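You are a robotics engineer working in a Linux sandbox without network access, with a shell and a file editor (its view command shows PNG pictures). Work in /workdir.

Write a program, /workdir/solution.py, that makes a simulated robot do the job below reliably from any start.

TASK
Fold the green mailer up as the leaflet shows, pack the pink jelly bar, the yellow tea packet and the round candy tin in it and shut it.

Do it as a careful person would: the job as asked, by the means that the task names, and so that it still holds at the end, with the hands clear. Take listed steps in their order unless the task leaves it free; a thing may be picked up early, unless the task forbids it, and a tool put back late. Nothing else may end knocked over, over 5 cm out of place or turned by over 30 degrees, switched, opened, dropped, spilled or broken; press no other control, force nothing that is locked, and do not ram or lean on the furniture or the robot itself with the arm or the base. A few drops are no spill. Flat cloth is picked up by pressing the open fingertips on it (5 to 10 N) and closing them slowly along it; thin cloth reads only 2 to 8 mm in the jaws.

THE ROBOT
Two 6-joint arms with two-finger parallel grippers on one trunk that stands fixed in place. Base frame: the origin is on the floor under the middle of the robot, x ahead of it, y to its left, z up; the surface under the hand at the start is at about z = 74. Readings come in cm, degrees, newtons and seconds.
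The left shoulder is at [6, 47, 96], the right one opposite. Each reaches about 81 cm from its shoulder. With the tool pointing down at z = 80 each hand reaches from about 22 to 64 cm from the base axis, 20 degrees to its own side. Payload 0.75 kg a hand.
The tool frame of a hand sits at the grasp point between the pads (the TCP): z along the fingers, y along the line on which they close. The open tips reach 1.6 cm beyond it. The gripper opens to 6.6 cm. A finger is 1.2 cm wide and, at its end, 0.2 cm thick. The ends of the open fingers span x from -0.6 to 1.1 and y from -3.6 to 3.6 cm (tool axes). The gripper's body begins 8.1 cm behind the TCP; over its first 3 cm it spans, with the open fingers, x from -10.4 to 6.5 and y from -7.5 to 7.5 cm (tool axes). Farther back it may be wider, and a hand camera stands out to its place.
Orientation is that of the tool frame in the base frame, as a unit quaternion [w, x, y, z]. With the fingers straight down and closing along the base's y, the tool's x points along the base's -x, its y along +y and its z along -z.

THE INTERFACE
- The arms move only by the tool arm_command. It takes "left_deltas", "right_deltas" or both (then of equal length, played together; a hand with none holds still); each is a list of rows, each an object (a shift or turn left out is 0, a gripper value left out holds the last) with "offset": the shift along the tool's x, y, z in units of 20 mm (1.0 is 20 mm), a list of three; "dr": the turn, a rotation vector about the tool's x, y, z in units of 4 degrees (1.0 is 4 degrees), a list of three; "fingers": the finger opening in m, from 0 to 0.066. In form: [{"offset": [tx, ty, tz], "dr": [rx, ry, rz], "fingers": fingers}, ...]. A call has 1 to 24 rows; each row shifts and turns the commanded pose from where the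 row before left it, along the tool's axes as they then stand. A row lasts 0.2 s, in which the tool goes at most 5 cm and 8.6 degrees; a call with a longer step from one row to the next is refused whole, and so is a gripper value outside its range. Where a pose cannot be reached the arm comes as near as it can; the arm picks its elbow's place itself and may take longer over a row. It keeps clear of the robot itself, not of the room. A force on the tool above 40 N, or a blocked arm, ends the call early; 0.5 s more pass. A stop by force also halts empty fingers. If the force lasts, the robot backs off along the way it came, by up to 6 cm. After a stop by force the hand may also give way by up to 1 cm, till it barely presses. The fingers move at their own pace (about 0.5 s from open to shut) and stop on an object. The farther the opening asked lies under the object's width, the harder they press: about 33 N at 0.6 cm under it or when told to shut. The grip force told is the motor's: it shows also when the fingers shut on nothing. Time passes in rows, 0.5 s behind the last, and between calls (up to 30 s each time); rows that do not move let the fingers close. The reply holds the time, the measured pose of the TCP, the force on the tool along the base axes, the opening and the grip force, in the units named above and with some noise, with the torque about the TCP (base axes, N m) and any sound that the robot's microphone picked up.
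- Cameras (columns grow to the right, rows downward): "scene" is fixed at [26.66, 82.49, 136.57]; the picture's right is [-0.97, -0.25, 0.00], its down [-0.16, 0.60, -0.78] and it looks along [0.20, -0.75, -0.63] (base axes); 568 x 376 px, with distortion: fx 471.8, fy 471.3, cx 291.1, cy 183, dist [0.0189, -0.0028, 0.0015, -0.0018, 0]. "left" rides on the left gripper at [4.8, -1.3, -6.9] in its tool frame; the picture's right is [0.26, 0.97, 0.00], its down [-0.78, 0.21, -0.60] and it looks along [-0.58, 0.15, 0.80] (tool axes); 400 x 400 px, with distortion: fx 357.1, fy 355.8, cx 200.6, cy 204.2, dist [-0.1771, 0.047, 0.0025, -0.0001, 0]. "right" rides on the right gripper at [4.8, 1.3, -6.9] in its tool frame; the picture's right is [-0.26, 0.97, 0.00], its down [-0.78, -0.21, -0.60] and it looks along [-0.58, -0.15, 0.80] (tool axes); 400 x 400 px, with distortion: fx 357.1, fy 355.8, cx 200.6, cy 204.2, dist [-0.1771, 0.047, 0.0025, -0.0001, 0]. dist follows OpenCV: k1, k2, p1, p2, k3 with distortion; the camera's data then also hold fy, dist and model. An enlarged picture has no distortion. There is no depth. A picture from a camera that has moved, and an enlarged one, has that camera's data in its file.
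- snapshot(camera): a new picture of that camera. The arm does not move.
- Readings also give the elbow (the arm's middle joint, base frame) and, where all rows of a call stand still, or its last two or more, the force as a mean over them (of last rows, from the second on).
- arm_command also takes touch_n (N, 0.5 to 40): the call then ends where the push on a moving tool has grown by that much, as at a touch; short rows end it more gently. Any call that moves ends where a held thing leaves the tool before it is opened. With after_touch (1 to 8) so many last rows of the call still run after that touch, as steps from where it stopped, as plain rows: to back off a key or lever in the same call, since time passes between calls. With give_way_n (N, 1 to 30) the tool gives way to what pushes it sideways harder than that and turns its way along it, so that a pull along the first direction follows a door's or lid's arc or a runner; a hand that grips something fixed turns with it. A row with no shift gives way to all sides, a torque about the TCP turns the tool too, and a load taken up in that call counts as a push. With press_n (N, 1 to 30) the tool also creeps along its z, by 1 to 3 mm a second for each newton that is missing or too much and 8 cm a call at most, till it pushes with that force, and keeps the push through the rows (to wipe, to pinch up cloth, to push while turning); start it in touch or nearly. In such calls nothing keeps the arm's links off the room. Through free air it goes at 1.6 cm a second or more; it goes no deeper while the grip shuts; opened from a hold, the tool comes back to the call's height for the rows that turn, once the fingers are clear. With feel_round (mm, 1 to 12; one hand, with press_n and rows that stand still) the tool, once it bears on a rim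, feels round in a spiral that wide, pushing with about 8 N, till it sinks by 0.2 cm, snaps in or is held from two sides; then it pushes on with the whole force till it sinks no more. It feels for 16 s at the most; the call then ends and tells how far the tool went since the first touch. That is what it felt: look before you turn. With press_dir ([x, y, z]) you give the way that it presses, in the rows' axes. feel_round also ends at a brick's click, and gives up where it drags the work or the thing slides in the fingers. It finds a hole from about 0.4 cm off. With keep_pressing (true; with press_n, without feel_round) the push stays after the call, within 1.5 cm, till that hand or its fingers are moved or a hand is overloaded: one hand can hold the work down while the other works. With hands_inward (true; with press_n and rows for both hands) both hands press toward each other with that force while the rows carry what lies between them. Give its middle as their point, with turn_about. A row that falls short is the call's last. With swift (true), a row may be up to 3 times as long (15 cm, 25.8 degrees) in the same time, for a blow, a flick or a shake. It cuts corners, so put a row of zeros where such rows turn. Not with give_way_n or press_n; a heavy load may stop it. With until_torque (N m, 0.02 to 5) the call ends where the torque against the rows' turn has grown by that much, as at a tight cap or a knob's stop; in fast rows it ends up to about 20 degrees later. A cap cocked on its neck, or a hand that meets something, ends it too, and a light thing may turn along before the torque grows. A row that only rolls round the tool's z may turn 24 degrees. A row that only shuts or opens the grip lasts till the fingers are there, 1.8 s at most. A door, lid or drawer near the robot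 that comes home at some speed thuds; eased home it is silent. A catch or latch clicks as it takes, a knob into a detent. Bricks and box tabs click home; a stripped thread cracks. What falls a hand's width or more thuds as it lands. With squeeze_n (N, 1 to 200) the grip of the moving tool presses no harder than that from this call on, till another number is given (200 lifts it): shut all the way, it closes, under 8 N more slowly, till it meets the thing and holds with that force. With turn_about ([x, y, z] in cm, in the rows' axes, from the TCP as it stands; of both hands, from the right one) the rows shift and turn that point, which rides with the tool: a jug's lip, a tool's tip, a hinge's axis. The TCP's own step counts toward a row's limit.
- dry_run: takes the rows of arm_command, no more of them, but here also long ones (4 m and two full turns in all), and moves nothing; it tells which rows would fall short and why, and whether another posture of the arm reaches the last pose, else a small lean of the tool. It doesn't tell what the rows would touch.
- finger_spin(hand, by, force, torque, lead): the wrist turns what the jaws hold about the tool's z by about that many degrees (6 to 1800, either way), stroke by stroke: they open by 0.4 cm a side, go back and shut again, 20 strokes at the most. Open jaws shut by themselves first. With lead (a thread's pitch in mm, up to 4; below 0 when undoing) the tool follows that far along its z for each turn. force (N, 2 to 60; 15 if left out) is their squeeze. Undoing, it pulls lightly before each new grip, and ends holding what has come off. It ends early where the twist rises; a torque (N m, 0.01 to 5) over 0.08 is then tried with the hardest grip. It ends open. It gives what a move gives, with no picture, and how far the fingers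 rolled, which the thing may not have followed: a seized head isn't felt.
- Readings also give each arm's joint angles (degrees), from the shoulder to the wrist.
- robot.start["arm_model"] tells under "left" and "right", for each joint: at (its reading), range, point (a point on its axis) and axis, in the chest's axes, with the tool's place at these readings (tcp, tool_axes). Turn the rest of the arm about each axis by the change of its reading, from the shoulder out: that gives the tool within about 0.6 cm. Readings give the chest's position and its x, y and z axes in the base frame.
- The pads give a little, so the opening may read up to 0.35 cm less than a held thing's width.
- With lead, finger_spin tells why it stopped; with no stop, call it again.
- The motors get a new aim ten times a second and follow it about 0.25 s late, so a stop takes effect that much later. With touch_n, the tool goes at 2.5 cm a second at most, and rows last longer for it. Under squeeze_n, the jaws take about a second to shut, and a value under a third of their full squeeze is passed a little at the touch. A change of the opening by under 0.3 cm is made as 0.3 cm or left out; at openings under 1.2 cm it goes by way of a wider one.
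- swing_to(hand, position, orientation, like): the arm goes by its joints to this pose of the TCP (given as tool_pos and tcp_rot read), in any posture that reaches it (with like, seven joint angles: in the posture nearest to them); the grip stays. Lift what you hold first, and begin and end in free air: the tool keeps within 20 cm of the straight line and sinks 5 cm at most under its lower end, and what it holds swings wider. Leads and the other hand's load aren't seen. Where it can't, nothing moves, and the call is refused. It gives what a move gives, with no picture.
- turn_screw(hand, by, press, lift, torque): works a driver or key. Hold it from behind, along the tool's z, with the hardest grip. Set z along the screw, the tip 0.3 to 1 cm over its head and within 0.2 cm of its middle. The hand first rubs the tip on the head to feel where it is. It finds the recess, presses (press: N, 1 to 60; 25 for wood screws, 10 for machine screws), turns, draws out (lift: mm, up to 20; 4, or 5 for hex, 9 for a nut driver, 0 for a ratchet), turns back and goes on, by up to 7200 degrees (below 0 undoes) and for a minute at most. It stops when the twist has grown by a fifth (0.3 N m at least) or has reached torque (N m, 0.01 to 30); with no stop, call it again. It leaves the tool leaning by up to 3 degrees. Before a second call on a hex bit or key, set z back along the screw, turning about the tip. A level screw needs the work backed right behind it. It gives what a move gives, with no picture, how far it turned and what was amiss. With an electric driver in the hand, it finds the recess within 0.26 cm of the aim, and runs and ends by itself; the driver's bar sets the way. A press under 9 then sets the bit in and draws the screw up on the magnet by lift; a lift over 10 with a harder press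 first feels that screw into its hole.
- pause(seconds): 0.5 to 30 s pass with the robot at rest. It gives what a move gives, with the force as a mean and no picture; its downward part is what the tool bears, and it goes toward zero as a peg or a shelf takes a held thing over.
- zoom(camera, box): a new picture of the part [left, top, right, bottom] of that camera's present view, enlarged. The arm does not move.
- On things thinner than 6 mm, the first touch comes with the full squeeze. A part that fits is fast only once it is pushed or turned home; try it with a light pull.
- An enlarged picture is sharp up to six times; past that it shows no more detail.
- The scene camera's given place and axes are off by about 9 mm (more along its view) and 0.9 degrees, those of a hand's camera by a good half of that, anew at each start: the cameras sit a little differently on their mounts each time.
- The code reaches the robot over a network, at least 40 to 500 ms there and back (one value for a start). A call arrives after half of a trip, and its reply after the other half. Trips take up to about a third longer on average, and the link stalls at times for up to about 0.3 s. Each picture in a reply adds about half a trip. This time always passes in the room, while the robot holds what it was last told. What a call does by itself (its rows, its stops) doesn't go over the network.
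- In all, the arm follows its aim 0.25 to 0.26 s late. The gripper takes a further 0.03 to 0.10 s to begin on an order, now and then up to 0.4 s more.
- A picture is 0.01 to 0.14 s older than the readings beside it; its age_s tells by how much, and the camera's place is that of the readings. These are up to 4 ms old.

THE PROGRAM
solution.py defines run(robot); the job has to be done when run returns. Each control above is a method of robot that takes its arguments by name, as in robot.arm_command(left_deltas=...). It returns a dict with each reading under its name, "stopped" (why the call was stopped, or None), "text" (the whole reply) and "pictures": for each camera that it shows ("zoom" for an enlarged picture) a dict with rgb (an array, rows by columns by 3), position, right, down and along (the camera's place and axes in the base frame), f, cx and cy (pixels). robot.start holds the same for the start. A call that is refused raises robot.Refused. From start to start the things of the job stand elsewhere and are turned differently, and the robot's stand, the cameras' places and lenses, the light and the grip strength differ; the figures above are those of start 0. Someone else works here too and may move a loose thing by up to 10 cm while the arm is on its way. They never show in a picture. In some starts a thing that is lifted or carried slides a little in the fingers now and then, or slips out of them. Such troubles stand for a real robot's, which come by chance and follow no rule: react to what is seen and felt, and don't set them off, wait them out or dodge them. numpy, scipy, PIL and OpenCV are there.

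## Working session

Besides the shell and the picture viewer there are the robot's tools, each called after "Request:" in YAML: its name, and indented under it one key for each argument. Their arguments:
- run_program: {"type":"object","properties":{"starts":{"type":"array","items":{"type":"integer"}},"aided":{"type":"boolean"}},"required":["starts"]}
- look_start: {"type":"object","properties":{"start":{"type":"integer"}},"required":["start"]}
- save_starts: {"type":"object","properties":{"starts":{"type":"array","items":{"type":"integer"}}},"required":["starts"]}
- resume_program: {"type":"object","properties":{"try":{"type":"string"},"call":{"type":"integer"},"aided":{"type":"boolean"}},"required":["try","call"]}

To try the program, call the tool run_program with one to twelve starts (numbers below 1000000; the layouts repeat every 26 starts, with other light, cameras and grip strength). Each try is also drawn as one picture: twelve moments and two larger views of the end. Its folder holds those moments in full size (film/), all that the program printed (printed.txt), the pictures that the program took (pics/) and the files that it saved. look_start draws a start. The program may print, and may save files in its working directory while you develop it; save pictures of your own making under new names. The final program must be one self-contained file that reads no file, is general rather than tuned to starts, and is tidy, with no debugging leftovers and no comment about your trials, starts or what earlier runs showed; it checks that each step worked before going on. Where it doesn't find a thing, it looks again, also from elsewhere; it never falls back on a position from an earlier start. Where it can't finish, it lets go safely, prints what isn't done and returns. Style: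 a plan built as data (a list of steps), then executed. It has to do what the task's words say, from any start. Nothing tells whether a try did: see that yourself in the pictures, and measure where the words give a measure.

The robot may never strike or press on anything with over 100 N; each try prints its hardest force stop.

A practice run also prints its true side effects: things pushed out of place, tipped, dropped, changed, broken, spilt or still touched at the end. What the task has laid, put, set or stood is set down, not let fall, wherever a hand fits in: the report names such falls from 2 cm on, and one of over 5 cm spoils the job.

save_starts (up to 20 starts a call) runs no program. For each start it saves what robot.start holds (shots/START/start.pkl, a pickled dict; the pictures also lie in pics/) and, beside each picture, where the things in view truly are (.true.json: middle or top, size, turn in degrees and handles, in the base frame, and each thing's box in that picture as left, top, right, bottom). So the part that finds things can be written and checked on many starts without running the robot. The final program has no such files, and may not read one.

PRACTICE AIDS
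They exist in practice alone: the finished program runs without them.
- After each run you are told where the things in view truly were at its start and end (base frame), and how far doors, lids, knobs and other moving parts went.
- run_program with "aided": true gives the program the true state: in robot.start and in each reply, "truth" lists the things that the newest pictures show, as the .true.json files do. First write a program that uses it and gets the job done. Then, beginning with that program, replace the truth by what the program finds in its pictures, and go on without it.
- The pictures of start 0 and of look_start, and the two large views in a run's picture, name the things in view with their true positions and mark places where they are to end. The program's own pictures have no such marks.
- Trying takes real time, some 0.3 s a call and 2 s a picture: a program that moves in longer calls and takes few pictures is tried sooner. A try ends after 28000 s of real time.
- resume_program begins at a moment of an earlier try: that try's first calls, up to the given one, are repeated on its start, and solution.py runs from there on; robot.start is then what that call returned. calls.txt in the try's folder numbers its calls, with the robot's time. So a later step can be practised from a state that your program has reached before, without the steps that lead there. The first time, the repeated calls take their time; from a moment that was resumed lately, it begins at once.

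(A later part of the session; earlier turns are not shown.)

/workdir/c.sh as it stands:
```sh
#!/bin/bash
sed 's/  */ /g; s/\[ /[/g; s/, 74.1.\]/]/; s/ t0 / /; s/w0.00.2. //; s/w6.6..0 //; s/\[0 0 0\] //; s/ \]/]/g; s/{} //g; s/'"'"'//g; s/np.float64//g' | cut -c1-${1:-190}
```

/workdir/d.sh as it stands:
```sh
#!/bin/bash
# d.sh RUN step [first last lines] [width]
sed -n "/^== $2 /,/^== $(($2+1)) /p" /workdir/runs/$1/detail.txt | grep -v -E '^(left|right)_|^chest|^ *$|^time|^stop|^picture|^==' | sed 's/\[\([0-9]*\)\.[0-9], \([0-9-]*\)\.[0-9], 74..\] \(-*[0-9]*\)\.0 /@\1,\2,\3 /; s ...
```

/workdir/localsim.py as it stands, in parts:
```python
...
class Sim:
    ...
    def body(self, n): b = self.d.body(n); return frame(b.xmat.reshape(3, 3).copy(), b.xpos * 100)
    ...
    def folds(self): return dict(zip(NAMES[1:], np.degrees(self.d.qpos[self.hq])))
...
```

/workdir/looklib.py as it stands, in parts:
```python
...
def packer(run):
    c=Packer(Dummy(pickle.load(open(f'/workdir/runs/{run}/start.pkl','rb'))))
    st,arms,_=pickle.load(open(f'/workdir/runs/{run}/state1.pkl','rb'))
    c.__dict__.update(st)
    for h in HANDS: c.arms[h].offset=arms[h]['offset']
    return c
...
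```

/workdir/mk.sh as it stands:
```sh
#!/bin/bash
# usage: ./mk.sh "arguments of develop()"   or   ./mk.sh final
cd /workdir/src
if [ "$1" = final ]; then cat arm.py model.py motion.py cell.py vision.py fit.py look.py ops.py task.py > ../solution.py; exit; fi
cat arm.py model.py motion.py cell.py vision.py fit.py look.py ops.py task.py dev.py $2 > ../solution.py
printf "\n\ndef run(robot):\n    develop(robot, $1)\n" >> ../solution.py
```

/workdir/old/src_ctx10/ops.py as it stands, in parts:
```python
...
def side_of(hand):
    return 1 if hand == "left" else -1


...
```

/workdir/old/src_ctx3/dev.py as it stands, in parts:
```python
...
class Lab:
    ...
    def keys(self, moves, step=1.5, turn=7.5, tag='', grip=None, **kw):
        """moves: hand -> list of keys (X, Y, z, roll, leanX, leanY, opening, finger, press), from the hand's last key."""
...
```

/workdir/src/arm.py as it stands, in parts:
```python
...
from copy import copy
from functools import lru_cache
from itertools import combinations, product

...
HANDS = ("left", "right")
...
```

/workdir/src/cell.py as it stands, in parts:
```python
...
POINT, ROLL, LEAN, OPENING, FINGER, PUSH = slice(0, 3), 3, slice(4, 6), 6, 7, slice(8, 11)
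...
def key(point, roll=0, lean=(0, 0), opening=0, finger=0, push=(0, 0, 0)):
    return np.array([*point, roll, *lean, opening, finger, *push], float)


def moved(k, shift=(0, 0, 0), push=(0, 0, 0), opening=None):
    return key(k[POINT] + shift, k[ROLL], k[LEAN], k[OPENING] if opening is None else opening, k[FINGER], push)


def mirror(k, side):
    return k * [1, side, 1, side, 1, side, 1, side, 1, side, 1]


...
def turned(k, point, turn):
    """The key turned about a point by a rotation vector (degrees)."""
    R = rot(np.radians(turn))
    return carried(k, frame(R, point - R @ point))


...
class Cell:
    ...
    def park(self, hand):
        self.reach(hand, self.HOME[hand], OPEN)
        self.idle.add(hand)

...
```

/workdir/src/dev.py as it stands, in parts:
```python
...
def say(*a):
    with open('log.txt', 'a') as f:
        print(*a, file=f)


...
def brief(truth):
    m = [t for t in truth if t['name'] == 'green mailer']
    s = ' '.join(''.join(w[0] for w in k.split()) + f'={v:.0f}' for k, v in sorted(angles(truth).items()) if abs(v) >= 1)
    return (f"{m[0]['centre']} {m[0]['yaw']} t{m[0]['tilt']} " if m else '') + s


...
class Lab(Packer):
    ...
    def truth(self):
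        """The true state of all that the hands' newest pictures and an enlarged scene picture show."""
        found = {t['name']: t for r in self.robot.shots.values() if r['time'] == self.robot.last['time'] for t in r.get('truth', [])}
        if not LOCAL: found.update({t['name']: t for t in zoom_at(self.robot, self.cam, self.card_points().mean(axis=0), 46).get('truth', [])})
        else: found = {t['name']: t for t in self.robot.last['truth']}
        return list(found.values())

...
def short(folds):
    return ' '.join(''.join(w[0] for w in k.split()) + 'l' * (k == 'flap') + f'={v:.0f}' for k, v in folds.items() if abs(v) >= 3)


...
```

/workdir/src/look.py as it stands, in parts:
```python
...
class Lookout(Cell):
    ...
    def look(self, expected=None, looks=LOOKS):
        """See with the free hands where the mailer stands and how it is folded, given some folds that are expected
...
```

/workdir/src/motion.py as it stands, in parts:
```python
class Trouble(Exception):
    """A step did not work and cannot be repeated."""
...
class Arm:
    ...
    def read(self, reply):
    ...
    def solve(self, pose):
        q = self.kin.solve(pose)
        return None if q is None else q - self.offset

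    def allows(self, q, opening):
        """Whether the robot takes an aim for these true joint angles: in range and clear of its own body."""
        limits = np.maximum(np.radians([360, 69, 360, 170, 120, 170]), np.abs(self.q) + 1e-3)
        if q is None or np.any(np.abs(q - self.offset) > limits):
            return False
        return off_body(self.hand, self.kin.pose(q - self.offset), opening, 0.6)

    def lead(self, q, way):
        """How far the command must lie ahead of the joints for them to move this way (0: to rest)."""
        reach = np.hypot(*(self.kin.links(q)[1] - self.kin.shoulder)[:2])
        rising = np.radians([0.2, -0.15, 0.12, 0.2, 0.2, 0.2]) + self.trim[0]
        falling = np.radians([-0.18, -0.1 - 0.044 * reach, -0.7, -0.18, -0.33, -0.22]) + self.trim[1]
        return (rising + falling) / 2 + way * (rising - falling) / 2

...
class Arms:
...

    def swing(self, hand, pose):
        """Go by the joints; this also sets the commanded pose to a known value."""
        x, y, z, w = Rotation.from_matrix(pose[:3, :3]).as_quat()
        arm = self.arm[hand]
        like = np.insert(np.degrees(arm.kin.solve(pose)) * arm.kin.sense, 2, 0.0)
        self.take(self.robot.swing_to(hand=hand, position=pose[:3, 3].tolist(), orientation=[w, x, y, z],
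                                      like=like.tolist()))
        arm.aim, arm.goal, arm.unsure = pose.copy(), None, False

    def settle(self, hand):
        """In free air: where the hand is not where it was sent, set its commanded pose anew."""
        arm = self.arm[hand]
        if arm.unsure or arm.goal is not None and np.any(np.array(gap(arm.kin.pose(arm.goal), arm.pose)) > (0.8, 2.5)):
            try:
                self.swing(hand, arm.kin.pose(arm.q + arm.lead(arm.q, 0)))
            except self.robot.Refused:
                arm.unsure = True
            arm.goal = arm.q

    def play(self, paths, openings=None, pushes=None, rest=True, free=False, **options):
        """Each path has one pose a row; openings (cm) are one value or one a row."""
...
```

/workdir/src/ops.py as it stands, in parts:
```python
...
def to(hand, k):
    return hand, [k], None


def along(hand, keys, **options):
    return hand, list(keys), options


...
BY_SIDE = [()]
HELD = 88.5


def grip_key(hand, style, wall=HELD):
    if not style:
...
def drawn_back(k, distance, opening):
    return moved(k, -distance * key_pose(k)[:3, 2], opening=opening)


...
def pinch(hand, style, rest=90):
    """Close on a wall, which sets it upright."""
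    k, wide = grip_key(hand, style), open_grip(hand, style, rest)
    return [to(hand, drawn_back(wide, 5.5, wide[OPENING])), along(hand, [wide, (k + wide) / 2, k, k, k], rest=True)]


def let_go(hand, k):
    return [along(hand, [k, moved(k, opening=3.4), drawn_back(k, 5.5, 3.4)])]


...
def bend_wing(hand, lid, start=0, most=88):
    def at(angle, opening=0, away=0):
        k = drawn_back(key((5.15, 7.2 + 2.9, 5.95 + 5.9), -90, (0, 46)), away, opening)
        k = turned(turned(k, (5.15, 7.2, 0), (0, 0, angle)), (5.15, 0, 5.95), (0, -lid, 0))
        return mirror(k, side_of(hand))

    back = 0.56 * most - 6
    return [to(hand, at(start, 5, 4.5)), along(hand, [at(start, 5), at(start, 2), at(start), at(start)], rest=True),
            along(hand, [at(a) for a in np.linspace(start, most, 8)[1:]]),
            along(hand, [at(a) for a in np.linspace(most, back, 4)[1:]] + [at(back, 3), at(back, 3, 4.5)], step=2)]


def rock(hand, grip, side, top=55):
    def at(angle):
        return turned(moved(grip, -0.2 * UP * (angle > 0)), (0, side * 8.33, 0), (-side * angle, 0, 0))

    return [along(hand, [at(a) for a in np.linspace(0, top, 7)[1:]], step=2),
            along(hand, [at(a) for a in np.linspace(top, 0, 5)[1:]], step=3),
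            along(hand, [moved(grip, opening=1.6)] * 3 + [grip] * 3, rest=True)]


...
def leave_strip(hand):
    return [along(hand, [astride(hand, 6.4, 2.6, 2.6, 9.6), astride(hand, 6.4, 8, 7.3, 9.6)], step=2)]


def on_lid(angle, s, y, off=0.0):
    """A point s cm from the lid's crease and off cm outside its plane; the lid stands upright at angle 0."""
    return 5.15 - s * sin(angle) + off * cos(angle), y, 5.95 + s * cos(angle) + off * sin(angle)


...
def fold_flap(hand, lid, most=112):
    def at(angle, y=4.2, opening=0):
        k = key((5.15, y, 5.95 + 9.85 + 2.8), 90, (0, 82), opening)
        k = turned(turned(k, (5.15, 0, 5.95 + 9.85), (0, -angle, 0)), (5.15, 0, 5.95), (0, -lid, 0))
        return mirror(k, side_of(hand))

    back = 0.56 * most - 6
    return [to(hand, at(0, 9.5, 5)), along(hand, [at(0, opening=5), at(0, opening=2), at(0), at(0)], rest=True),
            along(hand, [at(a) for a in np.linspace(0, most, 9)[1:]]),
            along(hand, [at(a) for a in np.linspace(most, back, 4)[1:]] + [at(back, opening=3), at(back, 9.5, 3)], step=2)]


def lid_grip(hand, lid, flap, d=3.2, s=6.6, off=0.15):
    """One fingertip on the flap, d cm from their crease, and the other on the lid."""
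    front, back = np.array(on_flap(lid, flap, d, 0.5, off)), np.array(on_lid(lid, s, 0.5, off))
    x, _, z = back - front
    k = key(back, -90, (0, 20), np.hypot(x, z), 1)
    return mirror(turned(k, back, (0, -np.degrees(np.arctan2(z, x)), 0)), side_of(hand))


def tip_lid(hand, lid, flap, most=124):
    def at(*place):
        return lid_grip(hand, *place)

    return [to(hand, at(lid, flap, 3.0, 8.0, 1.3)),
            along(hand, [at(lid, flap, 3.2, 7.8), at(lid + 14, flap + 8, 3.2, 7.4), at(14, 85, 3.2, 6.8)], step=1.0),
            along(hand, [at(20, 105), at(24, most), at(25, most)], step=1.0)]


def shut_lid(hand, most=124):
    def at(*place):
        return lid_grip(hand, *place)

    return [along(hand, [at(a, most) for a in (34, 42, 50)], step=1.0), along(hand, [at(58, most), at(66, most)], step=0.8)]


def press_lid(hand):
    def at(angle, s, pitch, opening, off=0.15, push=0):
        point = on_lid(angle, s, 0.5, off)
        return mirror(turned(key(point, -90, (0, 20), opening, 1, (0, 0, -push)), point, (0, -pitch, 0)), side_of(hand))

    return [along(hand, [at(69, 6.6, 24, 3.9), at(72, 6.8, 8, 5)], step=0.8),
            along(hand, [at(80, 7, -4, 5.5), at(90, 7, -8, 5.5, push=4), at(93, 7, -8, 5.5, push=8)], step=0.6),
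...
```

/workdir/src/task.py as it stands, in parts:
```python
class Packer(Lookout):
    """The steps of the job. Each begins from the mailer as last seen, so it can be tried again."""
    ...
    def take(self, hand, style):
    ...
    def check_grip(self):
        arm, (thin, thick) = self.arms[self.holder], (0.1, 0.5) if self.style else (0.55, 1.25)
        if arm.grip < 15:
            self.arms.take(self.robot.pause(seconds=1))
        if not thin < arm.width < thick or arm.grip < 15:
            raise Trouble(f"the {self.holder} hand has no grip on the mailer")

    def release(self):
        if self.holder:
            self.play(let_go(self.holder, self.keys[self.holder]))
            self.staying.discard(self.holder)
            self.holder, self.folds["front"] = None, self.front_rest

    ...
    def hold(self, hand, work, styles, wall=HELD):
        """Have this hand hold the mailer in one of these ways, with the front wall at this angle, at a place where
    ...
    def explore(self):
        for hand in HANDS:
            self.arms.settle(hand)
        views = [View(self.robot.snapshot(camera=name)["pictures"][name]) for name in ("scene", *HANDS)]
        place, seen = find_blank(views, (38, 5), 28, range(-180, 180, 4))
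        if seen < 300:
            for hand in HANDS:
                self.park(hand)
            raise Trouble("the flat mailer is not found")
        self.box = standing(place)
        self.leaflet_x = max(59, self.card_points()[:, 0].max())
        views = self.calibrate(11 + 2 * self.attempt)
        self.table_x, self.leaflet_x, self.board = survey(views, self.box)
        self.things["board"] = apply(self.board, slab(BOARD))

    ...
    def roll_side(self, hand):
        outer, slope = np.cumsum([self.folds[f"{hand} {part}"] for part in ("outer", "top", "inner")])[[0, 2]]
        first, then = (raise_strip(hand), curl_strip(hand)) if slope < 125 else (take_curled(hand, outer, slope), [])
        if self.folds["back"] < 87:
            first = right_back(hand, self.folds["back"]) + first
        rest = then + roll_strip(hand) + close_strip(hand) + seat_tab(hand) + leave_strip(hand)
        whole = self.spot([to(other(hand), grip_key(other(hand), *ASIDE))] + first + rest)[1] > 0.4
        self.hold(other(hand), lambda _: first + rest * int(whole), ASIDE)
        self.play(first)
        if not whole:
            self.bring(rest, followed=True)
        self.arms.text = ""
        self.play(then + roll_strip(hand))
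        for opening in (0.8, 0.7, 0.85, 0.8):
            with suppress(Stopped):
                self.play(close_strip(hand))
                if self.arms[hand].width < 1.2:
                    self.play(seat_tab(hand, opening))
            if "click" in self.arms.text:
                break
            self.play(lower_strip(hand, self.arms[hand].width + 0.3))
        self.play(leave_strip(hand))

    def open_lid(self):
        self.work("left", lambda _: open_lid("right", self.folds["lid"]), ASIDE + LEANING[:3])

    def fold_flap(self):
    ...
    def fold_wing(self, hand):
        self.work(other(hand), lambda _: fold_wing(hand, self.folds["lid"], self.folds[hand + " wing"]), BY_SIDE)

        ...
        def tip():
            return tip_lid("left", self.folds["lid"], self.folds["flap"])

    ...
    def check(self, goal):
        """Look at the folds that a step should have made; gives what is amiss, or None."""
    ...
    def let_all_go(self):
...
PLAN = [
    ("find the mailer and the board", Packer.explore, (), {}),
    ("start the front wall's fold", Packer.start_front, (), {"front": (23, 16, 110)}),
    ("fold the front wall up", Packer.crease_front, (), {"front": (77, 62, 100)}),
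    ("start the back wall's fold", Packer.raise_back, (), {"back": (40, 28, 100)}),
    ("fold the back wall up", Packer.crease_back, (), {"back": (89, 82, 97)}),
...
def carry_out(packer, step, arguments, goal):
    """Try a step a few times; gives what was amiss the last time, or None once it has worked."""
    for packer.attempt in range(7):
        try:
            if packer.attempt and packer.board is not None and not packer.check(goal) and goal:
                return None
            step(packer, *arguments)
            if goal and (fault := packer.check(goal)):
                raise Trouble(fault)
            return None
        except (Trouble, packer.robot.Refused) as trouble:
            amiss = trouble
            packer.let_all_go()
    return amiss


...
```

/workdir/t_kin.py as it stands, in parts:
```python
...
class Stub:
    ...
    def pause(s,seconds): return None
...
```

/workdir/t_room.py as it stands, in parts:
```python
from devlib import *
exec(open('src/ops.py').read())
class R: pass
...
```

```bash
cd /workdir && grep -h INSIDE runs/06[789]_start*/{detail,log}.txt | sed 's/array//; s/[][(),]//g' | awk '{k=$3; s[k]=s[k] sprintf("%s%.1f,%.1f,%.1f,%d/%s ", ($5=="True"?"":"!"), $6,$7,$8,($9+720+90)%180-90,$10)} END {for (k in s) print k": "s[k]}'; grep -B3 -A3 '^414' runs/061_start14/detail.txt | cut -c1-130 | head -8; ./d.sh 069_start85 13 1 16 130
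```

```text
candy: 0.9,-0.2,3.0,29/0 0.5,-0.3,3.0,41/0 1.0,-0.2,3.0,30/0 1.3,-0.1,3.0,54/0 1.0,-0.2,3.0,65/0 0.9,-0.1,3.0,80/0 0.5,-0.6,3.0,47/0 0.5,-0.1,3.0,-83/0 1.1,-0.3,3.0,50/0 0.8,-0.2,3.0,-86/0 0.7,-0.2,3.0,51/0 0.8,-0.3,3.0,65/0 0.4,0.1,3.0,53/0 0.6,-0.5,3.0,50/0 0.8,0.1,3.0,-68/0 0.8,-0.3,3.0,63/0 1.1,0.0,3.0,-8/0 1.0,-0.1,3.0,67/0 0.5,0.0,3.0,-12/0 0.4,-0.2,3.0,47/0 0.9,-0.3,3.0,-50/0 
jelly: 1.5,2.7,1.2,-1/0 1.4,2.7,1.2,0/0 1.7,2.8,1.2,0/0 1.4,2.7,1.2,0/0 1.7,2.9,1.2,0/0 1.3,2.8,1.2,0/0 1.1,2.9,1.2,1/0 1.0,2.5,1.2,0/0 1.6,2.8,1.2,0/0 1.7,2.7,1.2,-1/0 1.2,2.7,1.2,0/0 1.6,2.7,1.2,0/0 1.5,2.7,1.2,1/0 1.3,2.9,1.2,0/0 1.5,2.4,1.2,0/0 1.6,2.8,1.2,0/0 1.4,2.8,1.2,-1/0 1.5,2.5,1.2,1/0 1.3,2.8,1.2,1/0 1.4,2.7,1.2,0/0 1.0,2.5,1.2,0/0 1.2,2.9,1.2,0/0 1.3,2.5,1.2,0/0 
tea: 0.7,-2.4,1.2,0/0 0.5,-2.3,1.2,0/0 1.4,-2.7,1.2,0/0 1.1,-2.1,1.2,1/0 1.1,-2.7,1.2,1/0 0.9,-2.1,1.2,-1/0 0.5,-2.7,1.2,1/0 0.8,-2.4,1.2,0/0 1.1,-2.3,1.2,1/0 0.8,-2.3,1.2,-2/0 0.9,-2.3,1.2,-1/0 0.9,-2.4,1.2,0/0 0.9,-2.1,1.2,0/0 1.0,-2.9,1.2,-1/0 1.0,-2.2,1.2,0/0 1.2,-2.7,1.2,0/0 1.2,-2.8,1.2,-1/0 1.6,-2.5,1.2,1/0 1.1,-2.6,1.2,1/0 0.7,-2.9,1.2,-1/0 0.8,-2.3,1.2,0/0 1.2,-2.4,1.2,0/0 
405 ITEM candy tin (array([ 53.3, -29.1,  74.9]), 0) [([52.4, -29.4, 75.8], 71.0)]
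407 ITEM candy tin (array([ 53.4, -29. ,  74.9]), 0) [([52.4, -29.4, 75.8], 71.0)]
413 LOOK () moved [ 0.2  -0.03] -0.5 [40.9, -4.7, 74.1] -101.0 t0 bw=89 fw=92 llw=11 l=-15 rbe=89 rfe=89 riw=98 row=90 rwt=81 tf=-
414 843.4 to r [ 16.42 -21.65   4.63] w1.68/0 [-8 -7  4] [40.9, -4.7, 74.1] -101.0 t0 bw=89 fw=92 llw=11 l=-15 rbe=89 rfe=89 riw=9
TROUBLE Trouble('the candy tin is not in the hand')
420 LOOK () moved [0. 0.] -0.0 [40.9, -4.7, 74.1] -101.0 t0 bw=88 fw=92 llw=11 lwt=80 l=-15 rbe=89 rfe=89 riw=98 row=90 rwt=81 tf=
spot [ 41.49  -4.52 -10.73] 3.4 0.0s {} {} {}
366 ITEM candy tin (array([51.6, -21.6, 74.9]), 0) [([51.8, -21.4, 75.8], 93.0)]
366 ITEM tea packet (array([35.73, -22.13, 74.9]), 91) [([35.9, -22.2, 75.8], 93.0)]
368 ITEM tea packet False [([43.7, -21.1, 75.8], 90.0)]
370 ITEM candy tin (array([51.6, -21.6, 74.9]), 0) [([51.8, -21.4, 75.8], 93.0)]
370 ITEM tea packet (array([43.55, -21.2 , 74.9]), 89) [([43.7, -21.1, 75.8], 90.0)]
373 ITEM tea packet (array([43.51, -21.25, 74.9]), 89) [([43.7, -21.1, 75.8], 90.0)]
379 LOOK l m0 [44.2 -0.1 18.9] l=-15 lw=9 miss [-0.11 -0.13] -0.2 true 
381 to r [0.98 -2.5 8.91] lag0.2 w4.34/4 [-2 -2 2] @44,0,-70 bw=89 fw=89 lwt=81 l=-13 rbe=89 rfe=89 riw=99 row=90 rwt=80 tf=-1 
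382 go r [1.17 -2.18 1.09] lag0.6 w4.38/4 [-10 -6 4] @44,0,-70 bw=89 fw=89 lfe=89 liw=98 low=90 l=-13 rbe=89 rfe=89 riw=99 row=90 
383 go r [1.14 -2.21 0.96] lag0.4 w4.93/0 [3 2 6] @44,0,-70 bw=89 fw=89 lfe=89 liw=98 low=90 l=-13 rbe=89 rfe=89 riw=99 row=90 rwt
384 go r [0.87 -2.02 8.65] lag0.4 w4.93/0 [1 0 -8] @44,0,-69 bw=89 fw=89 lwt=81 l=-13 rbe=89 rfe=89 riw=99 row=90 rwt=80 tf=-1 
386 INSIDE tea packet True [(array([1.57, -2.45, 1.2]), 1, 0)]
```

```bash
cd /workdir && grep -E '^(40[5-9]|4[1-4][0-9]) (ITEM|INSIDE)' runs/061_start14/detail.txt | cut -c1-140; for n in 408 409 410 411 412 413 414; do grep -A26 -E "^--- $n " runs/061_start14/text.txt | grep -E "^--- $n|right_gripper|right_tool_pos|sound|mic" | head -4| paste -sd' ' | cut -c1-200; done; echo; for d in runs/06[789]_start*; do grep -E ' (to|go) r .*w[3-6]\.[0-9]+/([3-9]|1[0-4]) .*(liw|lwt)' $d/detail.txt | grep -oE 'w[3-6]\.[0-9]+/[0-9]+' | sed 's/w//' | head -8 | paste -sd' '; done | grep . | head -30
```

```text
405 ITEM candy tin (array([ 53.3, -29.1,  74.9]), 0) [([52.4, -29.4, 75.8], 71.0)]
407 ITEM candy tin (array([ 53.4, -29. ,  74.9]), 0) [([52.4, -29.4, 75.8], 71.0)]
422 ITEM candy tin (array([ 53. , -29.3,  74.9]), 0) [([52.1, -29.6, 75.8], 67.0)]
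424 ITEM candy tin (array([ 53.1, -29.3,  74.9]), 0) [([52.1, -29.6, 75.8], 67.0)]
--- 408 arm_command {'right_deltas': 8} None  right_tool_pos: [53.18, -28.98, 77.17] right_gripper_width: 6.55 right_gripper_force: 0.0
--- 409 arm_command {'right_deltas': 2, 'squeeze_n': 4.5} None  right_tool_pos: [53.21, -28.95, 77.09] right_gripper_width: 5.26 right_gripper_force: 0.0
--- 410 pause {'seconds': 1} None  right_tool_pos: [53.18, -28.96, 77.04] right_gripper_width: 4.87 right_gripper_force: 7.0
--- 411 arm_command {'right_deltas': 2} None  right_tool_pos: [53.2, -28.96, 79.5] right_gripper_width: 4.93 right_gripper_force: 0.6
--- 412 snapshot {'camera': 'left'} None  right_tool_pos: [53.28, -28.91, 80.41] right_gripper_width: 1.68 right_gripper_force: 0.1
--- 413 zoom {'camera': 'scene', 'box': [212, 118, 384, 231]} None  right_tool_pos: [53.28, -28.91, 80.41] right_gripper_width: 1.68 right_gripper_force: 0.1
--- 414 arm_command {'right_deltas': 13} stopped in row 1 (right hand): the held thing left the tool; the commanded pose is now the measured one  right_tool_pos: [53.28, -28.91, 80.41] right_gripper_w

3.38/5 3.38/5 4.35/4 4.35/5 4.85/8 4.85/8
3.38/5 3.38/5 4.37/4 4.37/3 4.87/9 4.87/10
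3.38/6 3.38/5
3.38/4 3.38/4 4.35/4 4.35/4 4.86/9 4.86/9
3.38/4 3.38/3 4.36/3 4.36/3 4.88/8 4.88/8
3.38/4 3.38/4 4.54/4 4.84/10 4.84/10
3.39/4 3.39/4 4.37/4 4.37/4 4.84/10 4.84/9
3.37/6 3.37/6 4.34/5 4.34/5 4.86/8 4.86/8
3.38/6 3.38/5 4.32/6 4.32/6 4.86/10 4.86/10
3.38/4 3.38/4 4.37/4 4.37/4 4.86/9 4.86/9
3.37/5 3.37/6 4.34/5 4.34/5 4.86/9 4.86/9
3.38/4 3.38/4 4.35/4 4.35/4 4.86/9 4.86/8
3.38/5 3.38/5 4.53/3 4.37/3 4.84/11 4.84/10
3.38/3 3.38/3 4.35/4 4.35/4 4.88/9 4.88/8
3.36/6 3.39/6 4.35/4 4.35/4 4.86/9 4.86/9
3.38/4 3.38/4 4.34/6 4.34/6 4.86/9 4.86/8
3.37/6 3.37/6 4.35/3 4.35/5
3.38/5 3.38/5 4.35/5 4.35/4 4.85/10 4.85/9
3.39/4 3.39/4 4.34/4 4.38/4 4.87/8 4.87/8
3.38/3 3.38/3 4.33/5 4.33/5 4.86/9 4.86/8
3.36/6 3.36/6 4.35/6 4.35/6 4.86/9 4.86/8
3.39/4 3.39/5 4.34/4 4.34/5 4.84/8 4.84/8
3.38/4 3.38/4 4.35/4 4.35/4 4.87/8 4.87/8
```

```bash
cd /workdir && python - <<'E'
def sub(p,a,b):
    s=open(p).read(); assert s.count(a)==1,(p,a,s.count(a)); open(p,'w').write(s.replace(a,b))
O='src/ops.py'; T='src/task.py'; M='src/motion.py'
sub(O,"""    return [to(hand, drawn_back(wide, 5.5, wide[OPENING])), along(hand, [wide, (k + wide) / 2, k, k, k], rest=True)]""",
"""    ajar = k + (wide - k) * AJAR / wide[OPENING]
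    return [to(hand, drawn_back(wide, 5.5, wide[OPENING])), along(hand, [wide, ajar, k, k, k], rest=True)]""")
sub(O,"HELD = 88.5\n","HELD = 88.5\n# The fingers shut firmly only in one step from an opening about this wide.\nAJAR = 1.5\n")
sub(O,"at(start, 5), at(start, 2), at(start), at(start)]","at(start, 5), at(start, AJAR), at(start), at(start)]")
sub(O,"at(0, opening=5), at(0, opening=2), at(0), at(0)]","at(0, opening=5), at(0, opening=AJAR), at(0), at(0)]")
sub(O,"""            along(hand, [moved(grip, opening=1.6)] * 3 + [grip] * 3, rest=True)]""","""            *grip_anew(hand, grip)]""")
sub(O,"def let_go(hand, k):","""def grip_anew(hand, k):
    return [along(hand, [moved(k, opening=AJAR)] * 3 + [k] * 3, rest=True)]


def let_go(hand, k):""")
sub(T,"""            self.arms.take(self.robot.pause(seconds=1))
        if not thin""","""            self.play(grip_anew(self.holder, self.keys[self.holder]))
        if not thin""")
sub(M,"""    def swing(self, hand, pose):
        \"\"\"Go by the joints; this also sets the commanded pose to a known value.\"\"\"
        x, y, z, w = Rotation.from_matrix(pose[:3, :3]).as_quat()
        arm = self.arm[hand]
        like = np.insert(np.degrees(arm.kin.solve(pose)) * arm.kin.sense, 2, 0.0)
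""","""    def swing(self, hand, q):
        \"\"\"Go by the joints; this also sets the commanded pose to a known value.\"\"\"
        arm = self.arm[hand]
        pose, like = arm.kin.pose(q), np.insert(np.degrees(q) * arm.kin.sense, 2, 0.0)
        x, y, z, w = Rotation.from_matrix(pose[:3, :3]).as_quat()
""")
sub(M,"self.swing(hand, arm.kin.pose(arm.q + arm.lead(arm.q, 0)))","self.swing(hand, arm.q + arm.lead(arm.q, 0))")
sub(M,"""        if q is None or np.any(np.abs(q - self.offset) > limits):
            return False
""","""        if q is None or np.any(np.abs(q - self.offset) > limits):
            return False
        if q[2] - self.offset[2] < min(self.kin.kink + 0.2, self.q[2] - 1e-3):
            return False
""")
sub(M,"in range and clear of its own body.","in range, not at full stretch, clear of its body.")
sub(T,"""        self.play(leave_strip(hand))

""","""        self.play(leave_strip(hand))
        if "click" not in self.arms.text:
            raise Trouble(f"the {hand} side wall has not clicked home")

""")
sub(T,"except (Trouble, packer.robot.Refused) as trouble:","except Exception as trouble:")
sub(T,"""        for hand in HANDS:
            if self.folds[hand + " wing"] < 82:
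                self.fold_wing(hand)
                self.look({hand + " wing": 92})
        rest = shut_lid("left") + press_lid("left")
        self.hold("right", lambda grip: let_go("right", grip) + tip() + rest, BY_SIDE)
        self.play(tip())
        self.release()
        self.folds.update(lid=25, flap=124)
        self.park("right")
        self.play(rest)
""","""        if self.folds["lid"] < 20:
            for hand in HANDS:
                if self.folds[hand + " wing"] < 82:
                    self.fold_wing(hand)
                    self.look({hand + " wing": 92})
            self.hold("right", lambda grip: let_go("right", grip) + tip() + shut_lid("left") + press_lid("left"), BY_SIDE)
        if self.folds["lid"] < 62:
            self.play(tip())
            self.release()
            self.folds.update(lid=max(self.folds["lid"], 25), flap=124)
            self.park("right")
            self.play(shut_lid("left", self.folds["lid"]) + press_lid("left"))
        else:
            self.play([to("left", lid_tip("left", self.folds["lid"], 7, 0, 5.5, 3))] + press_lid("left")[1:])
""")
sub(O,"""    def at(*place):
        return lid_grip(hand, *place)

    return [to(hand, at(lid, flap, 3.0, 8.0, 1.3)),
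            along(hand, [at(lid, flap, 3.2, 7.8), at(lid + 14, flap + 8, 3.2, 7.4), at(14, 85, 3.2, 6.8)], step=1.0),
            along(hand, [at(20, 105), at(24, most), at(25, most)], step=1.0)]


def shut_lid(hand, most=124):
    def at(*place):
        return lid_grip(hand, *place)

    return [along(hand, [at(a, most) for a in (34, 42, 50)], step=1.0), along(hand, [at(58, most), at(66, most)], step=0.8)]


def press_lid(hand):
    def at(angle, s, pitch, opening, off=0.15, push=0):
        point = on_lid(angle, s, 0.5, off)
        return mirror(turned(key(point, -90, (0, 20), opening, 1, (0, 0, -push)), point, (0, -pitch, 0)), side_of(hand))

""","""    def at(angle, *place):
        return lid_grip(hand, max(angle, lid), *place)

    return [to(hand, at(lid, flap, 3.0, 8.0, 1.3)),
            along(hand, [at(lid, flap, 3.2, 7.8), at(min(lid + 14, 10), flap + 8, 3.2, 7.4), at(14, max(flap + 8, 85), 3.2, 6.8)],
                  step=1.0),
            along(hand, [at(20, 105), at(24, most), at(25, most)], step=1.0)]


def shut_lid(hand, lid=25, most=124):
    def at(angle):
        return lid_grip(hand, max(angle, lid), most)

    return [along(hand, map(at, (34, 42, 50)), step=1.0), along(hand, map(at, (58, 66)), step=0.8)]


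def lid_tip(hand, angle, s, pitch, opening, off=0.15, push=0):
    \"\"\"The rear fingertip on the lid.\"\"\"
    point = on_lid(angle, s, 0.5, off)
    return mirror(turned(key(point, -90, (0, 20), opening, 1, (0, 0, -push)), point, (0, -pitch, 0)), side_of(hand))


def press_lid(hand):
    at = partial(lid_tip, hand)
""")
sub('src/arm.py',"from itertools import","from functools import partial\nfrom itertools import") if 'functools' not in open('src/arm.py').read() else None
E
sed -n 1,38p src/arm.py; cat x_flick.py | head -30
```

```text
from contextlib import suppress
from copy import copy
from functools import lru_cache
from itertools import combinations, product

import cv2
import numpy as np
from scipy.ndimage import map_coordinates
from scipy.optimize import least_squares, minimize
from scipy.spatial import ConvexHull, KDTree
from scipy.spatial.transform import Rotation

HANDS = ("left", "right")
TABLE_Z = 74.0
UP = np.array([0.0, 0.0, 1.0])


def unit(v):
    v = np.asarray(v, float)
    return v / np.linalg.norm(v)


def rot(vector):
    return cv2.Rodrigues(np.asarray(vector, float))[0]


def rotvec(matrix):
    return Rotation.from_matrix(matrix).as_rotvec()


def rx(a):
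    c, s = np.cos(a), np.sin(a)
    return np.array([[1, 0, 0], [0, c, -s], [0, s, c]])


def ry(a):
    c, s = np.cos(a), np.sin(a)
    return np.array([[c, 0, s], [0, 1, 0], [-s, 0, c]])


def xlog(c, tag):
    r = c.robot.last; h = 'right'; w = c.arms[h].width / 2
    B = c.shift @ fine_box(r['truth']); T = inverse(B) @ c.arms[h].true
    p = apply(T, TIP + [0, w, 0]); a = angles(r['truth']).get('front wall', 0)
    m = [t for t in r['truth'] if t['name'] == 'green mailer'][0]
    d = inverse(c.box) @ B
    say(f"{tag} a{a:.1f} tip {p[0]:.2f} {p[2]:.2f} over{p[2] - 0.28 - 5.75 * sin(a):.2f} f", np.round(c.box[:3, :3].T @ c.arms[h].force).astype(int), f"mv {d[0, 3]:.2f} {np.degrees(np.arctan2(d[1, 0], d[0, 0])):.1f} t{m['tilt']}")
    return a


def experiment(c):
    c.slide(np.array([39., 16, 2])); c.look()
    for push, down in ((10, 2), (7, 4), (10, 2)):
        def at(angle, out=0.0, push=0, down=0):
            radial = np.array([-cos(angle), 0, sin(angle)])
            k = set_on(key((-5.15 + 0.3 * min(angle / 30, 1), -6.3, 0), 90, (-3, -28), OPEN, 1), 0)
            return moved(k, (5.9 + out) * radial, -radial * push - UP * down)
        c.press("left", HOLD_FLAT, 18)
        c.follow("left", [moved(c.keys["left"], push=(-4, 0, -18))])
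        c.look()
        say('--', push, down)
        c.play([to("right", moved(at(0, 0.8), 1.3 * UP))])
        for k in (at(0, 0.8, 0, down), at(0, 0, 2, down), at(0, 0, push / 2, down), at(0, 0, push, down / 2)):
            c.follow('right', [k], step=0.5)
        for a in (9, 16, 20, 25, 30, 35, 40, 45, 50):
            c.follow('right', [at(a, 0, np.interp(a, (20, 45), (push, 5)))]); got = xlog(c, f'arc{a}')
            if got > 14 and push == 7 or got > 14 and a < 0 or got > 13: break
        c.follow('right', [at(a, 1.0), at(a + 10, 2)])
```

```bash
cd /workdir && sed -i 's/^from functools import lru_cache/from functools import lru_cache, partial/' src/arm.py && grep -E '^(12|13|14|20) ' runs/069_start89/log.txt | cut -c1-60; cat > x_shut.py <<'E'


def sabotage(c):
    tip = lambda: tip_lid("left", c.folds["lid"], c.folds["flap"])
    c.hold("right", lambda grip: let_go("right", grip) + tip() + shut_lid("left") + press_lid("left"), BY_SIDE)
    c.play(tip()); c.release(); c.folds.update(lid=25, flap=124); c.park("right")
    c.play(shut_lid("left")[:1])
    c.play([along("left", [lid_grip("left", 62, 124), lid_grip("left", 62, 80, 3.2, 6.6, 0.5), lid_grip("left", 50, 70, 3.2, 7.6, 1.3)])])
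    Packer.let_all_go(c)
    say('sabotaged', c.check(PLAN[20][3]), short(c.folds), brief(c.truth()))
E
./mk.sh "resume='069', prepare=sabotage" /workdir/x_shut.py; export OMP_NUM_THREADS=1; python t_kin.py 3 | cut -c1-200
```

```text
12 [303] pack the jelly bar x1 t=675 cpu=70 [42 -1 -1] 
13 [329] pack the tea packet x1 t=708 cpu=71 [42 -1 -1] 
14 [347] pack the candy tin x1 t=742 cpu=73 [43 -2  0] 
20 [424] shut the lid x1 t=915 cpu=84 [37  2 30] l=93 fl=124
3 sim878 cpu27 gap1.6@1 s2 d10 t10  
```

Request:
resume_program:
  try: "069_start89"
  call: 424
  aided: true

```text
start 89: the program ran to its end; ended at 1283 s after 221 calls; force stops 0; side effects: none; picture: runs/070_start89/film.png
truly, at the start (base frame, cm): green mailer middle [36.6, 8.9, 74.1], turned -84.0 degrees; pink jelly bar middle [42.1, -27.7, 75.8], turned -12.0 degrees; green mailer inside top [37.0, 9.0, 74.3], turned -84.0 degrees; yellow tea packet middle [43.6, -20.3, 75.8], turned -12.0 degrees; round candy tin middle [40.4, -35.9, 75.8], turned -12.0 degrees; preserves board middle [42.0, -28.3, 74.4], turned -12.0 degrees; green mailer front wall middle [28.6, 8.1, 74.1], turned to -0.0 degrees (shut 90.0, open 0.0); green mailer right outer wall middle [37.7, -2.3, 74.1], turned to -0.0 degrees (shut 90.0, open 0.0); green mailer right front ear middle [29.8, -2.1, 74.1], turned to -0.0 degrees (shut 90.0, open 0.0); green mailer back wall middle [44.6, 9.7, 74.1], turned to -0.0 degrees (shut 90.0, open 0.0); green mailer right wall top middle [38.0, -5.5, 74.1], turned to -0.0 degrees (shut 90.0, open 0.0); green mailer right back ear middle [45.5, -0.5, 74.1], turned to 0.0 degrees (shut 90.0, open 0.0); green mailer right inner wall middle [38.4, -8.6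, 74.1], turned to -0.0 degrees (shut 90.0, open 0.0); green mailer left outer wall middle [35.5, 20.1, 74.1], turned to -0.0 degrees (shut 90.0, open 0.0); green mailer left front ear middle [27.7, 18.3, 74.1], turned to -0.0 degrees (shut 90.0, open 0.0); green mailer left back ear middle [43.5, 19.9, 74.1], turned to 0.0 degrees (shut 90.0, open 0.0)
truly, at the end (base frame, cm): green mailer middle [50.2, 8.4, 74.1], turned -64.0 degrees; pink jelly bar middle [48.7, 12.2, 75.2], turned -157.0 degrees; round candy tin middle [50.7, 8.7, 77.0], turned 157.0 degrees; napkin middle [41.1, 62.0, 75.6], its own corners [[32.4, 66.1, 74.5], [43.9, 70.6, 74.6], [46.9, 55.7, 77.3], [39.6, 52.8, 74.4]], 37% lying open; preserves board middle [42.0, -28.3, 74.4], turned -12.0 degrees; green mailer tuck flap middle [45.3, 6.0, 84.9], turned to 54.7 degrees (shut 90.0, open 0.0)
truly, parts that move: green mailer front wall turns from 90 (shut) to 0 (open) degrees: -0 at the start, -0 to 130.7 on the way, 90.8 at the end; green mailer right outer wall turns from 90 (shut) to 0 (open) degrees: -0 at the start, -0.6 to 90.4 on the way, 89.6 at the end; green mailer right front ear turns from 90 (shut) to 0 (open) degrees: -0 at the start, -0.1 to 172 on the way, 89.5 at the end; green mailer back wall turns from 90 (shut) to 0 (open) degrees: -0 at the start, -0 to 157.4 on the way, 91.2 at the end; green mailer right wall top turns from 90 (shut) to 0 (open) degrees: -0 at the start, -0.7 to 98.2 on the way, 80.1 at the end; green mailer right back ear turns from 90 (shut) to 0 (open) degrees: 0 at the start, -59.3 to 165 on the way, 89.5 at the end; green mailer right inner wall turns from 90 (shut) to 0 (open) degrees: -0 at the start, -0 to 111.5 on the way, 99.1 at the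 end; green mailer left outer wall turns from 90 (shut) to 0 (open) degrees: -0 at the start, -0 to 90.4 on the way, 89.6 at the end
```

```bash
cd /workdir && cut -c1-220 runs/070_start89/log.txt; grep -v -E '^(left|right)_|^chest|^ *$|^time|^stop|^picture' runs/070_start89/detail.txt | sed 's/\[\([0-9]*\)\.[0-9], \([0-9-]*\)\.[0-9], 74..\] \(-*[0-9]*\)\.0 /@\1,\2,\3 /; s/ [lr][bfiow][a-z]*=[-0-9]*//g; s/^\([0-9]*\) [0-9.]* /\1 /' | ./c.sh 140 | sed -n 1,62p
```

```text
sabotaged the lid panel stands at 31 degrees f=90 b=90 l=31 fl=65 lfe=90 lbe=90 lw=96 lo=90 lt=81 li=98 rfe=90 rbe=90 rw=102 ro=90 rt=81 ri=98 [36.2, 2.0, 74.1] -59.0 t0 bw=91 fw=90 lbe=90 lfe=90 liw=98 llw=92 low=90 lwt
  ! 468 Trouble('the lid panel stands at 50 degrees') []
  ! 497 Trouble('the lid panel stands at 52 degrees') []
  ! 526 Trouble('the lid panel stands at 54 degrees') []
  ! 555 Trouble('the lid panel stands at 54 degrees') []
  ! 584 Trouble('the lid panel stands at 55 degrees') []
  ! 613 Trouble('the lid panel stands at 55 degrees') []
  ! 642 Trouble('the lid panel stands at 55 degrees') []
20 [449] shut the lid FAILED t=1273 cpu=62 [50  8 26] l=55 fl=52
end [50.2, 8.4, 74.1] -64.0 t0 fw=91 rfe=90 rlw=93 tf=55
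drag [43.23 -2.22 0.21] -> [37. 1.5 30.]
425 dragged r [-0.83 -7.54 4.18] lag0.0 w0.84/31 [2 -1 1] @36,2,-60 bw=90 fw=90 l=-12 rlw=93 
428 LOOK l m0 [36.9 1.6 30.3] l=-10 fl=54 miss [-0.13 -0.27] 0.1 true 
429 to l [7.88 0.47 14.67] lag1.1 w5.48/0 [6 -9 2] @36,2,-60 bw=90 fw=90 llw=92 l=-12 rlw=93 tf=54 
430 go l [3.82 0.33 13.] lag0.5 w4.89/1 [7 -19 -1] @36,2,-60 bw=90 fw=90 llw=92 l=14 rlw=93 tf=79 
431 go l [2.44 0.19 12.65] lag0.7 w3.34/1 [4 -17 1] @36,2,-60 bw=91 fw=90 llw=92 l=22 rlw=93 tf=118 
432 go r [-4.26 -7.72 7.93] lag0.6 w3.44/0 [11 4 -9] @36,2,-60 bw=91 fw=90 llw=92 l=22 rlw=93 tf=117 
434 park right
435 go l [-0.13 0.17 10.78] lag0.7 w3.17/2 [2 13 6] @36,1,-60 bw=91 fw=90 llw=92 l=46 rlw=93 tf=123 
436 go l [0.18 0.45 11.47] lag0.4 w6.03/0 [1 2 -9] @36,2,-60 bw=91 fw=90 llw=92 l=41 rlw=93 tf=76 
442 LOOK lr m0 [36.3 2. 30.6] l=30 fl=68 miss [0.02 0.08] -0.2 true
447 LOOK lr m0 [36.4 2.1 30.8] l=31 fl=65 miss [0.09 0.09] -0.1 true fl=70 l=28
== 20 shut the lid
450 to l [1.96 0.27 13.71] lag0.4 w5.50/0 [0 -2 2] @36,2,-59 bw=91 fw=90 llw=92 l=28 rlw=93 tf=70 
451 go l [1.68 0.49 11.99] lag0.2 w4.94/0 [0 -4 6] @36,2,-59 bw=91 fw=90 llw=92 l=30 rlw=93 tf=85 
452 go l [1.68 0.4 11.82] lag0.3 w3.32/1 [1 -19 -1] @37,2,-60 bw=91 fw=90 llw=92 l=41 rlw=93 tf=97 
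453 park right
454 go l [0.28 0.32 10.3] lag0.2 w3.32/1 [2 14 4] @38,2,-60 bw=91 fw=90 llw=92 l=57 rlw=93 tf=95 
455 go l [-0.79 0.31 9.] lag0.3 w3.34/3 [2 14 5] @38,3,-60 bw=92 fw=90 llw=92 l=68 rlw=93 tf=91 
456 go l [-0.95 0.41 8.33] lag0.4 w4.98/1 [-1 -20 -3] @37,2,-60 bw=91 fw=90 llw=92 l=73 rlw=93 tf=70 
457 go l [-1.54 0.47 6.46] lag0.8 w5.59/0 [0 3 18] @37,2,-60 bw=90 fw=91 llw=92 l=86 rlw=93 tf=45 
458 go l [-1.61 0.61 9.55] lag0.4 w5.61/0 [0 3 -9] @37,2,-60 bw=91 fw=91 llw=92 l=66 rlw=93 tf=56 
463 LOOK lr m0 [37.6 2.5 29.6] l=50 fl=52 miss [-0.13 -0.04] -0.2 true fl=56
468 LOOK lr m0 [37.5 2.5 29.4] l=50 fl=51 miss [-0.2 -0.08] -0.4 true fl=56
TROUBLE Trouble(the lid panel stands at 50 degrees)
473 LOOK lr m0 [37.6 2.6 29.9] l=50 fl=51 miss [-0.09 0.04] 0.1 true fl=56 l=47
478 LOOK lr m0 [37.6 2.5 29.6] l=50 fl=52 miss [-0.13 -0.07] -0.2 true fl=56
479 to l [-0.03 0.58 12.16] lag0.1 w5.50/0 [-1 7 1] @37,2,-60 bw=91 fw=91 llw=92 l=47 rlw=93 tf=56 
480 go l [0.12 0.45 10.18] lag0.3 w4.91/0 [0 1 6] @38,3,-60 bw=91 fw=91 llw=92 l=54 rlw=93 tf=78 
481 go l [0.26 0.54 10.11] lag0.2 w3.28/1 [1 2 4] @39,3,-61 bw=90 fw=91 llw=92 l=62 rlw=93 tf=82 
482 park right
483 go l [0.26 0.6 10.] lag0.3 w3.28/0 [1 4 4] @39,3,-61 bw=91 fw=91 llw=92 l=63 rlw=93 tf=82 
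484 go l [-0.71 0.49 8.54] lag0.2 w3.28/0 [3 16 3] @39,3,-61 bw=91 fw=91 llw=92 l=73 rlw=93 tf=80 
485 go l [-0.98 0.38 8.19] lag0.3 w5.02/0 [1 -4 -5] @39,3,-61 bw=91 fw=91 llw=92 l=75 rlw=93 tf=70 
486 go l [-1.33 0.44 6.44] lag0.9 w5.50/0 [1 -4 23] @39,3,-61 bw=91 fw=91 llw=92 l=87 rlw=93 tf=41 
487 go l [-1.65 0.57 9.73] lag0.3 w5.52/0 [0 2 -9] @39,3,-61 bw=91 fw=91 llw=92 l=67 rlw=93 tf=56 
492 LOOK lr m0 [39.4 3.2 28.8] l=51 fl=56 miss [-0.33 -0.16] -0.0 true
497 LOOK lr m0 [39.5 3.3 28.] l=52 fl=52 miss [-0.21 -0.15] -0.8 true fl=56
TROUBLE Trouble(the lid panel stands at 52 degrees)
502 LOOK lr m0 [39.5 3.3 28.2] l=52 fl=52 miss [-0.18 -0.12] -0.6 true fl=56
507 LOOK lr m0 [39.4 3.3 28.] l=52 fl=52 miss [-0.23 -0.09] -0.8 true fl=56
508 to l [-0.21 0.69 11.54] lag0.4 w5.50/0 [-1 -3 0] @39,3,-61 bw=91 fw=91 llw=92 l=50 rlw=93 tf=56 
509 go l [-0.15 0.46 10.04] lag0.2 w4.85/1 [0 -2 6] @39,3,-61 bw=91 fw=91 llw=92 l=56 rlw=93 tf=75 
510 go l [0.08 0.48 9.85] lag0.3 w3.30/1 [0 -5 5] @41,4,-62 bw=90 fw=91 llw=92 l=64 rlw=93 tf=82 
511 park right
512 go l [0.05 0.59 9.65] lag0.5 w3.28/0 [-1 -1 3] @41,4,-62 bw=91 fw=91 llw=92 l=65 rlw=93 tf=81 
513 go l [-0.64 0.6 8.51] lag0.3 w3.30/0 [2 15 5] @41,4,-62 bw=90 fw=91 llw=92 l=73 rlw=93 tf=80 
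514 go l [-0.72 0.4 7.96] lag0.6 w5.04/1 [0 0 -7] @41,4,-62 bw=91 fw=91 llw=92 l=76 rlw=93 tf=70 
515 go l [-1.32 0.57 6.42] lag0.8 w5.54/0 [-2 11 20] @41,4,-62 bw=90 fw=91 llw=92 l=87 rlw=93 tf=39 
516 go l [-1.27 0.49 9.7] lag0.6 w5.61/0 [0 2 -9] @41,4,-62 bw=91 fw=91 llw=92 l=66 rlw=93 tf=56 
521 LOOK lr m2 [41.3 4.1 28.6] l=52 fl=65 miss [-0.36 -0.22] 0.7 true fl=56
526 LOOK lr m0 [41.4 4.2 27.6] l=54 fl=51 miss [-0.19 -0.1] -0.3 true fl=56
TROUBLE Trouble(the lid panel stands at 54 degrees)
531 LOOK lr m0 [41.4 4.2 27.6] l=54 fl=52 miss [-0.15 -0.15] -0.2 true fl=56
536 LOOK lr m0 [41.3 4.3 27.4] l=53 fl=52 miss [-0.19 -0.08] -0.5 true fl=56
537 to l [-0.26 0.42 11.04] lag0.8 w5.50/0 [3 -9 2] @41,4,-62 bw=91 fw=91 llw=92 l=52 rlw=93 tf=56 
538 go l [-0.3 0.21 9.69] lag0.5 w4.83/0 [0 -4 6] @41,4,-61 bw=91 fw=91 llw=92 l=60 rlw=93 tf=73 
539 go l [-0.01 0.66 9.53] lag0.5 w3.25/0 [0 -4 6] @43,5,-63 bw=91 fw=91 llw=92 l=66 rlw=93 tf=80 
540 park right
541 go l [-0. 0.76 9.4] lag0.6 w3.25/0 [0 -2 4] @43,5,-63 bw=91 fw=91 llw=92 l=67 rlw=93 tf=80 
542 go l [-0.61 0.61 8.36] lag0.5 w3.25/0 [1 -3 5] @43,5,-63 bw=91 fw=91 llw=92 l=74 rlw=93 tf=78 
543 go l [-0.72 0.46 7.99] lag0.6 w5.00/1 [1 2 -8] @43,5,-62 bw=90 fw=91 llw=92 l=77 rlw=93 tf=70 
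```

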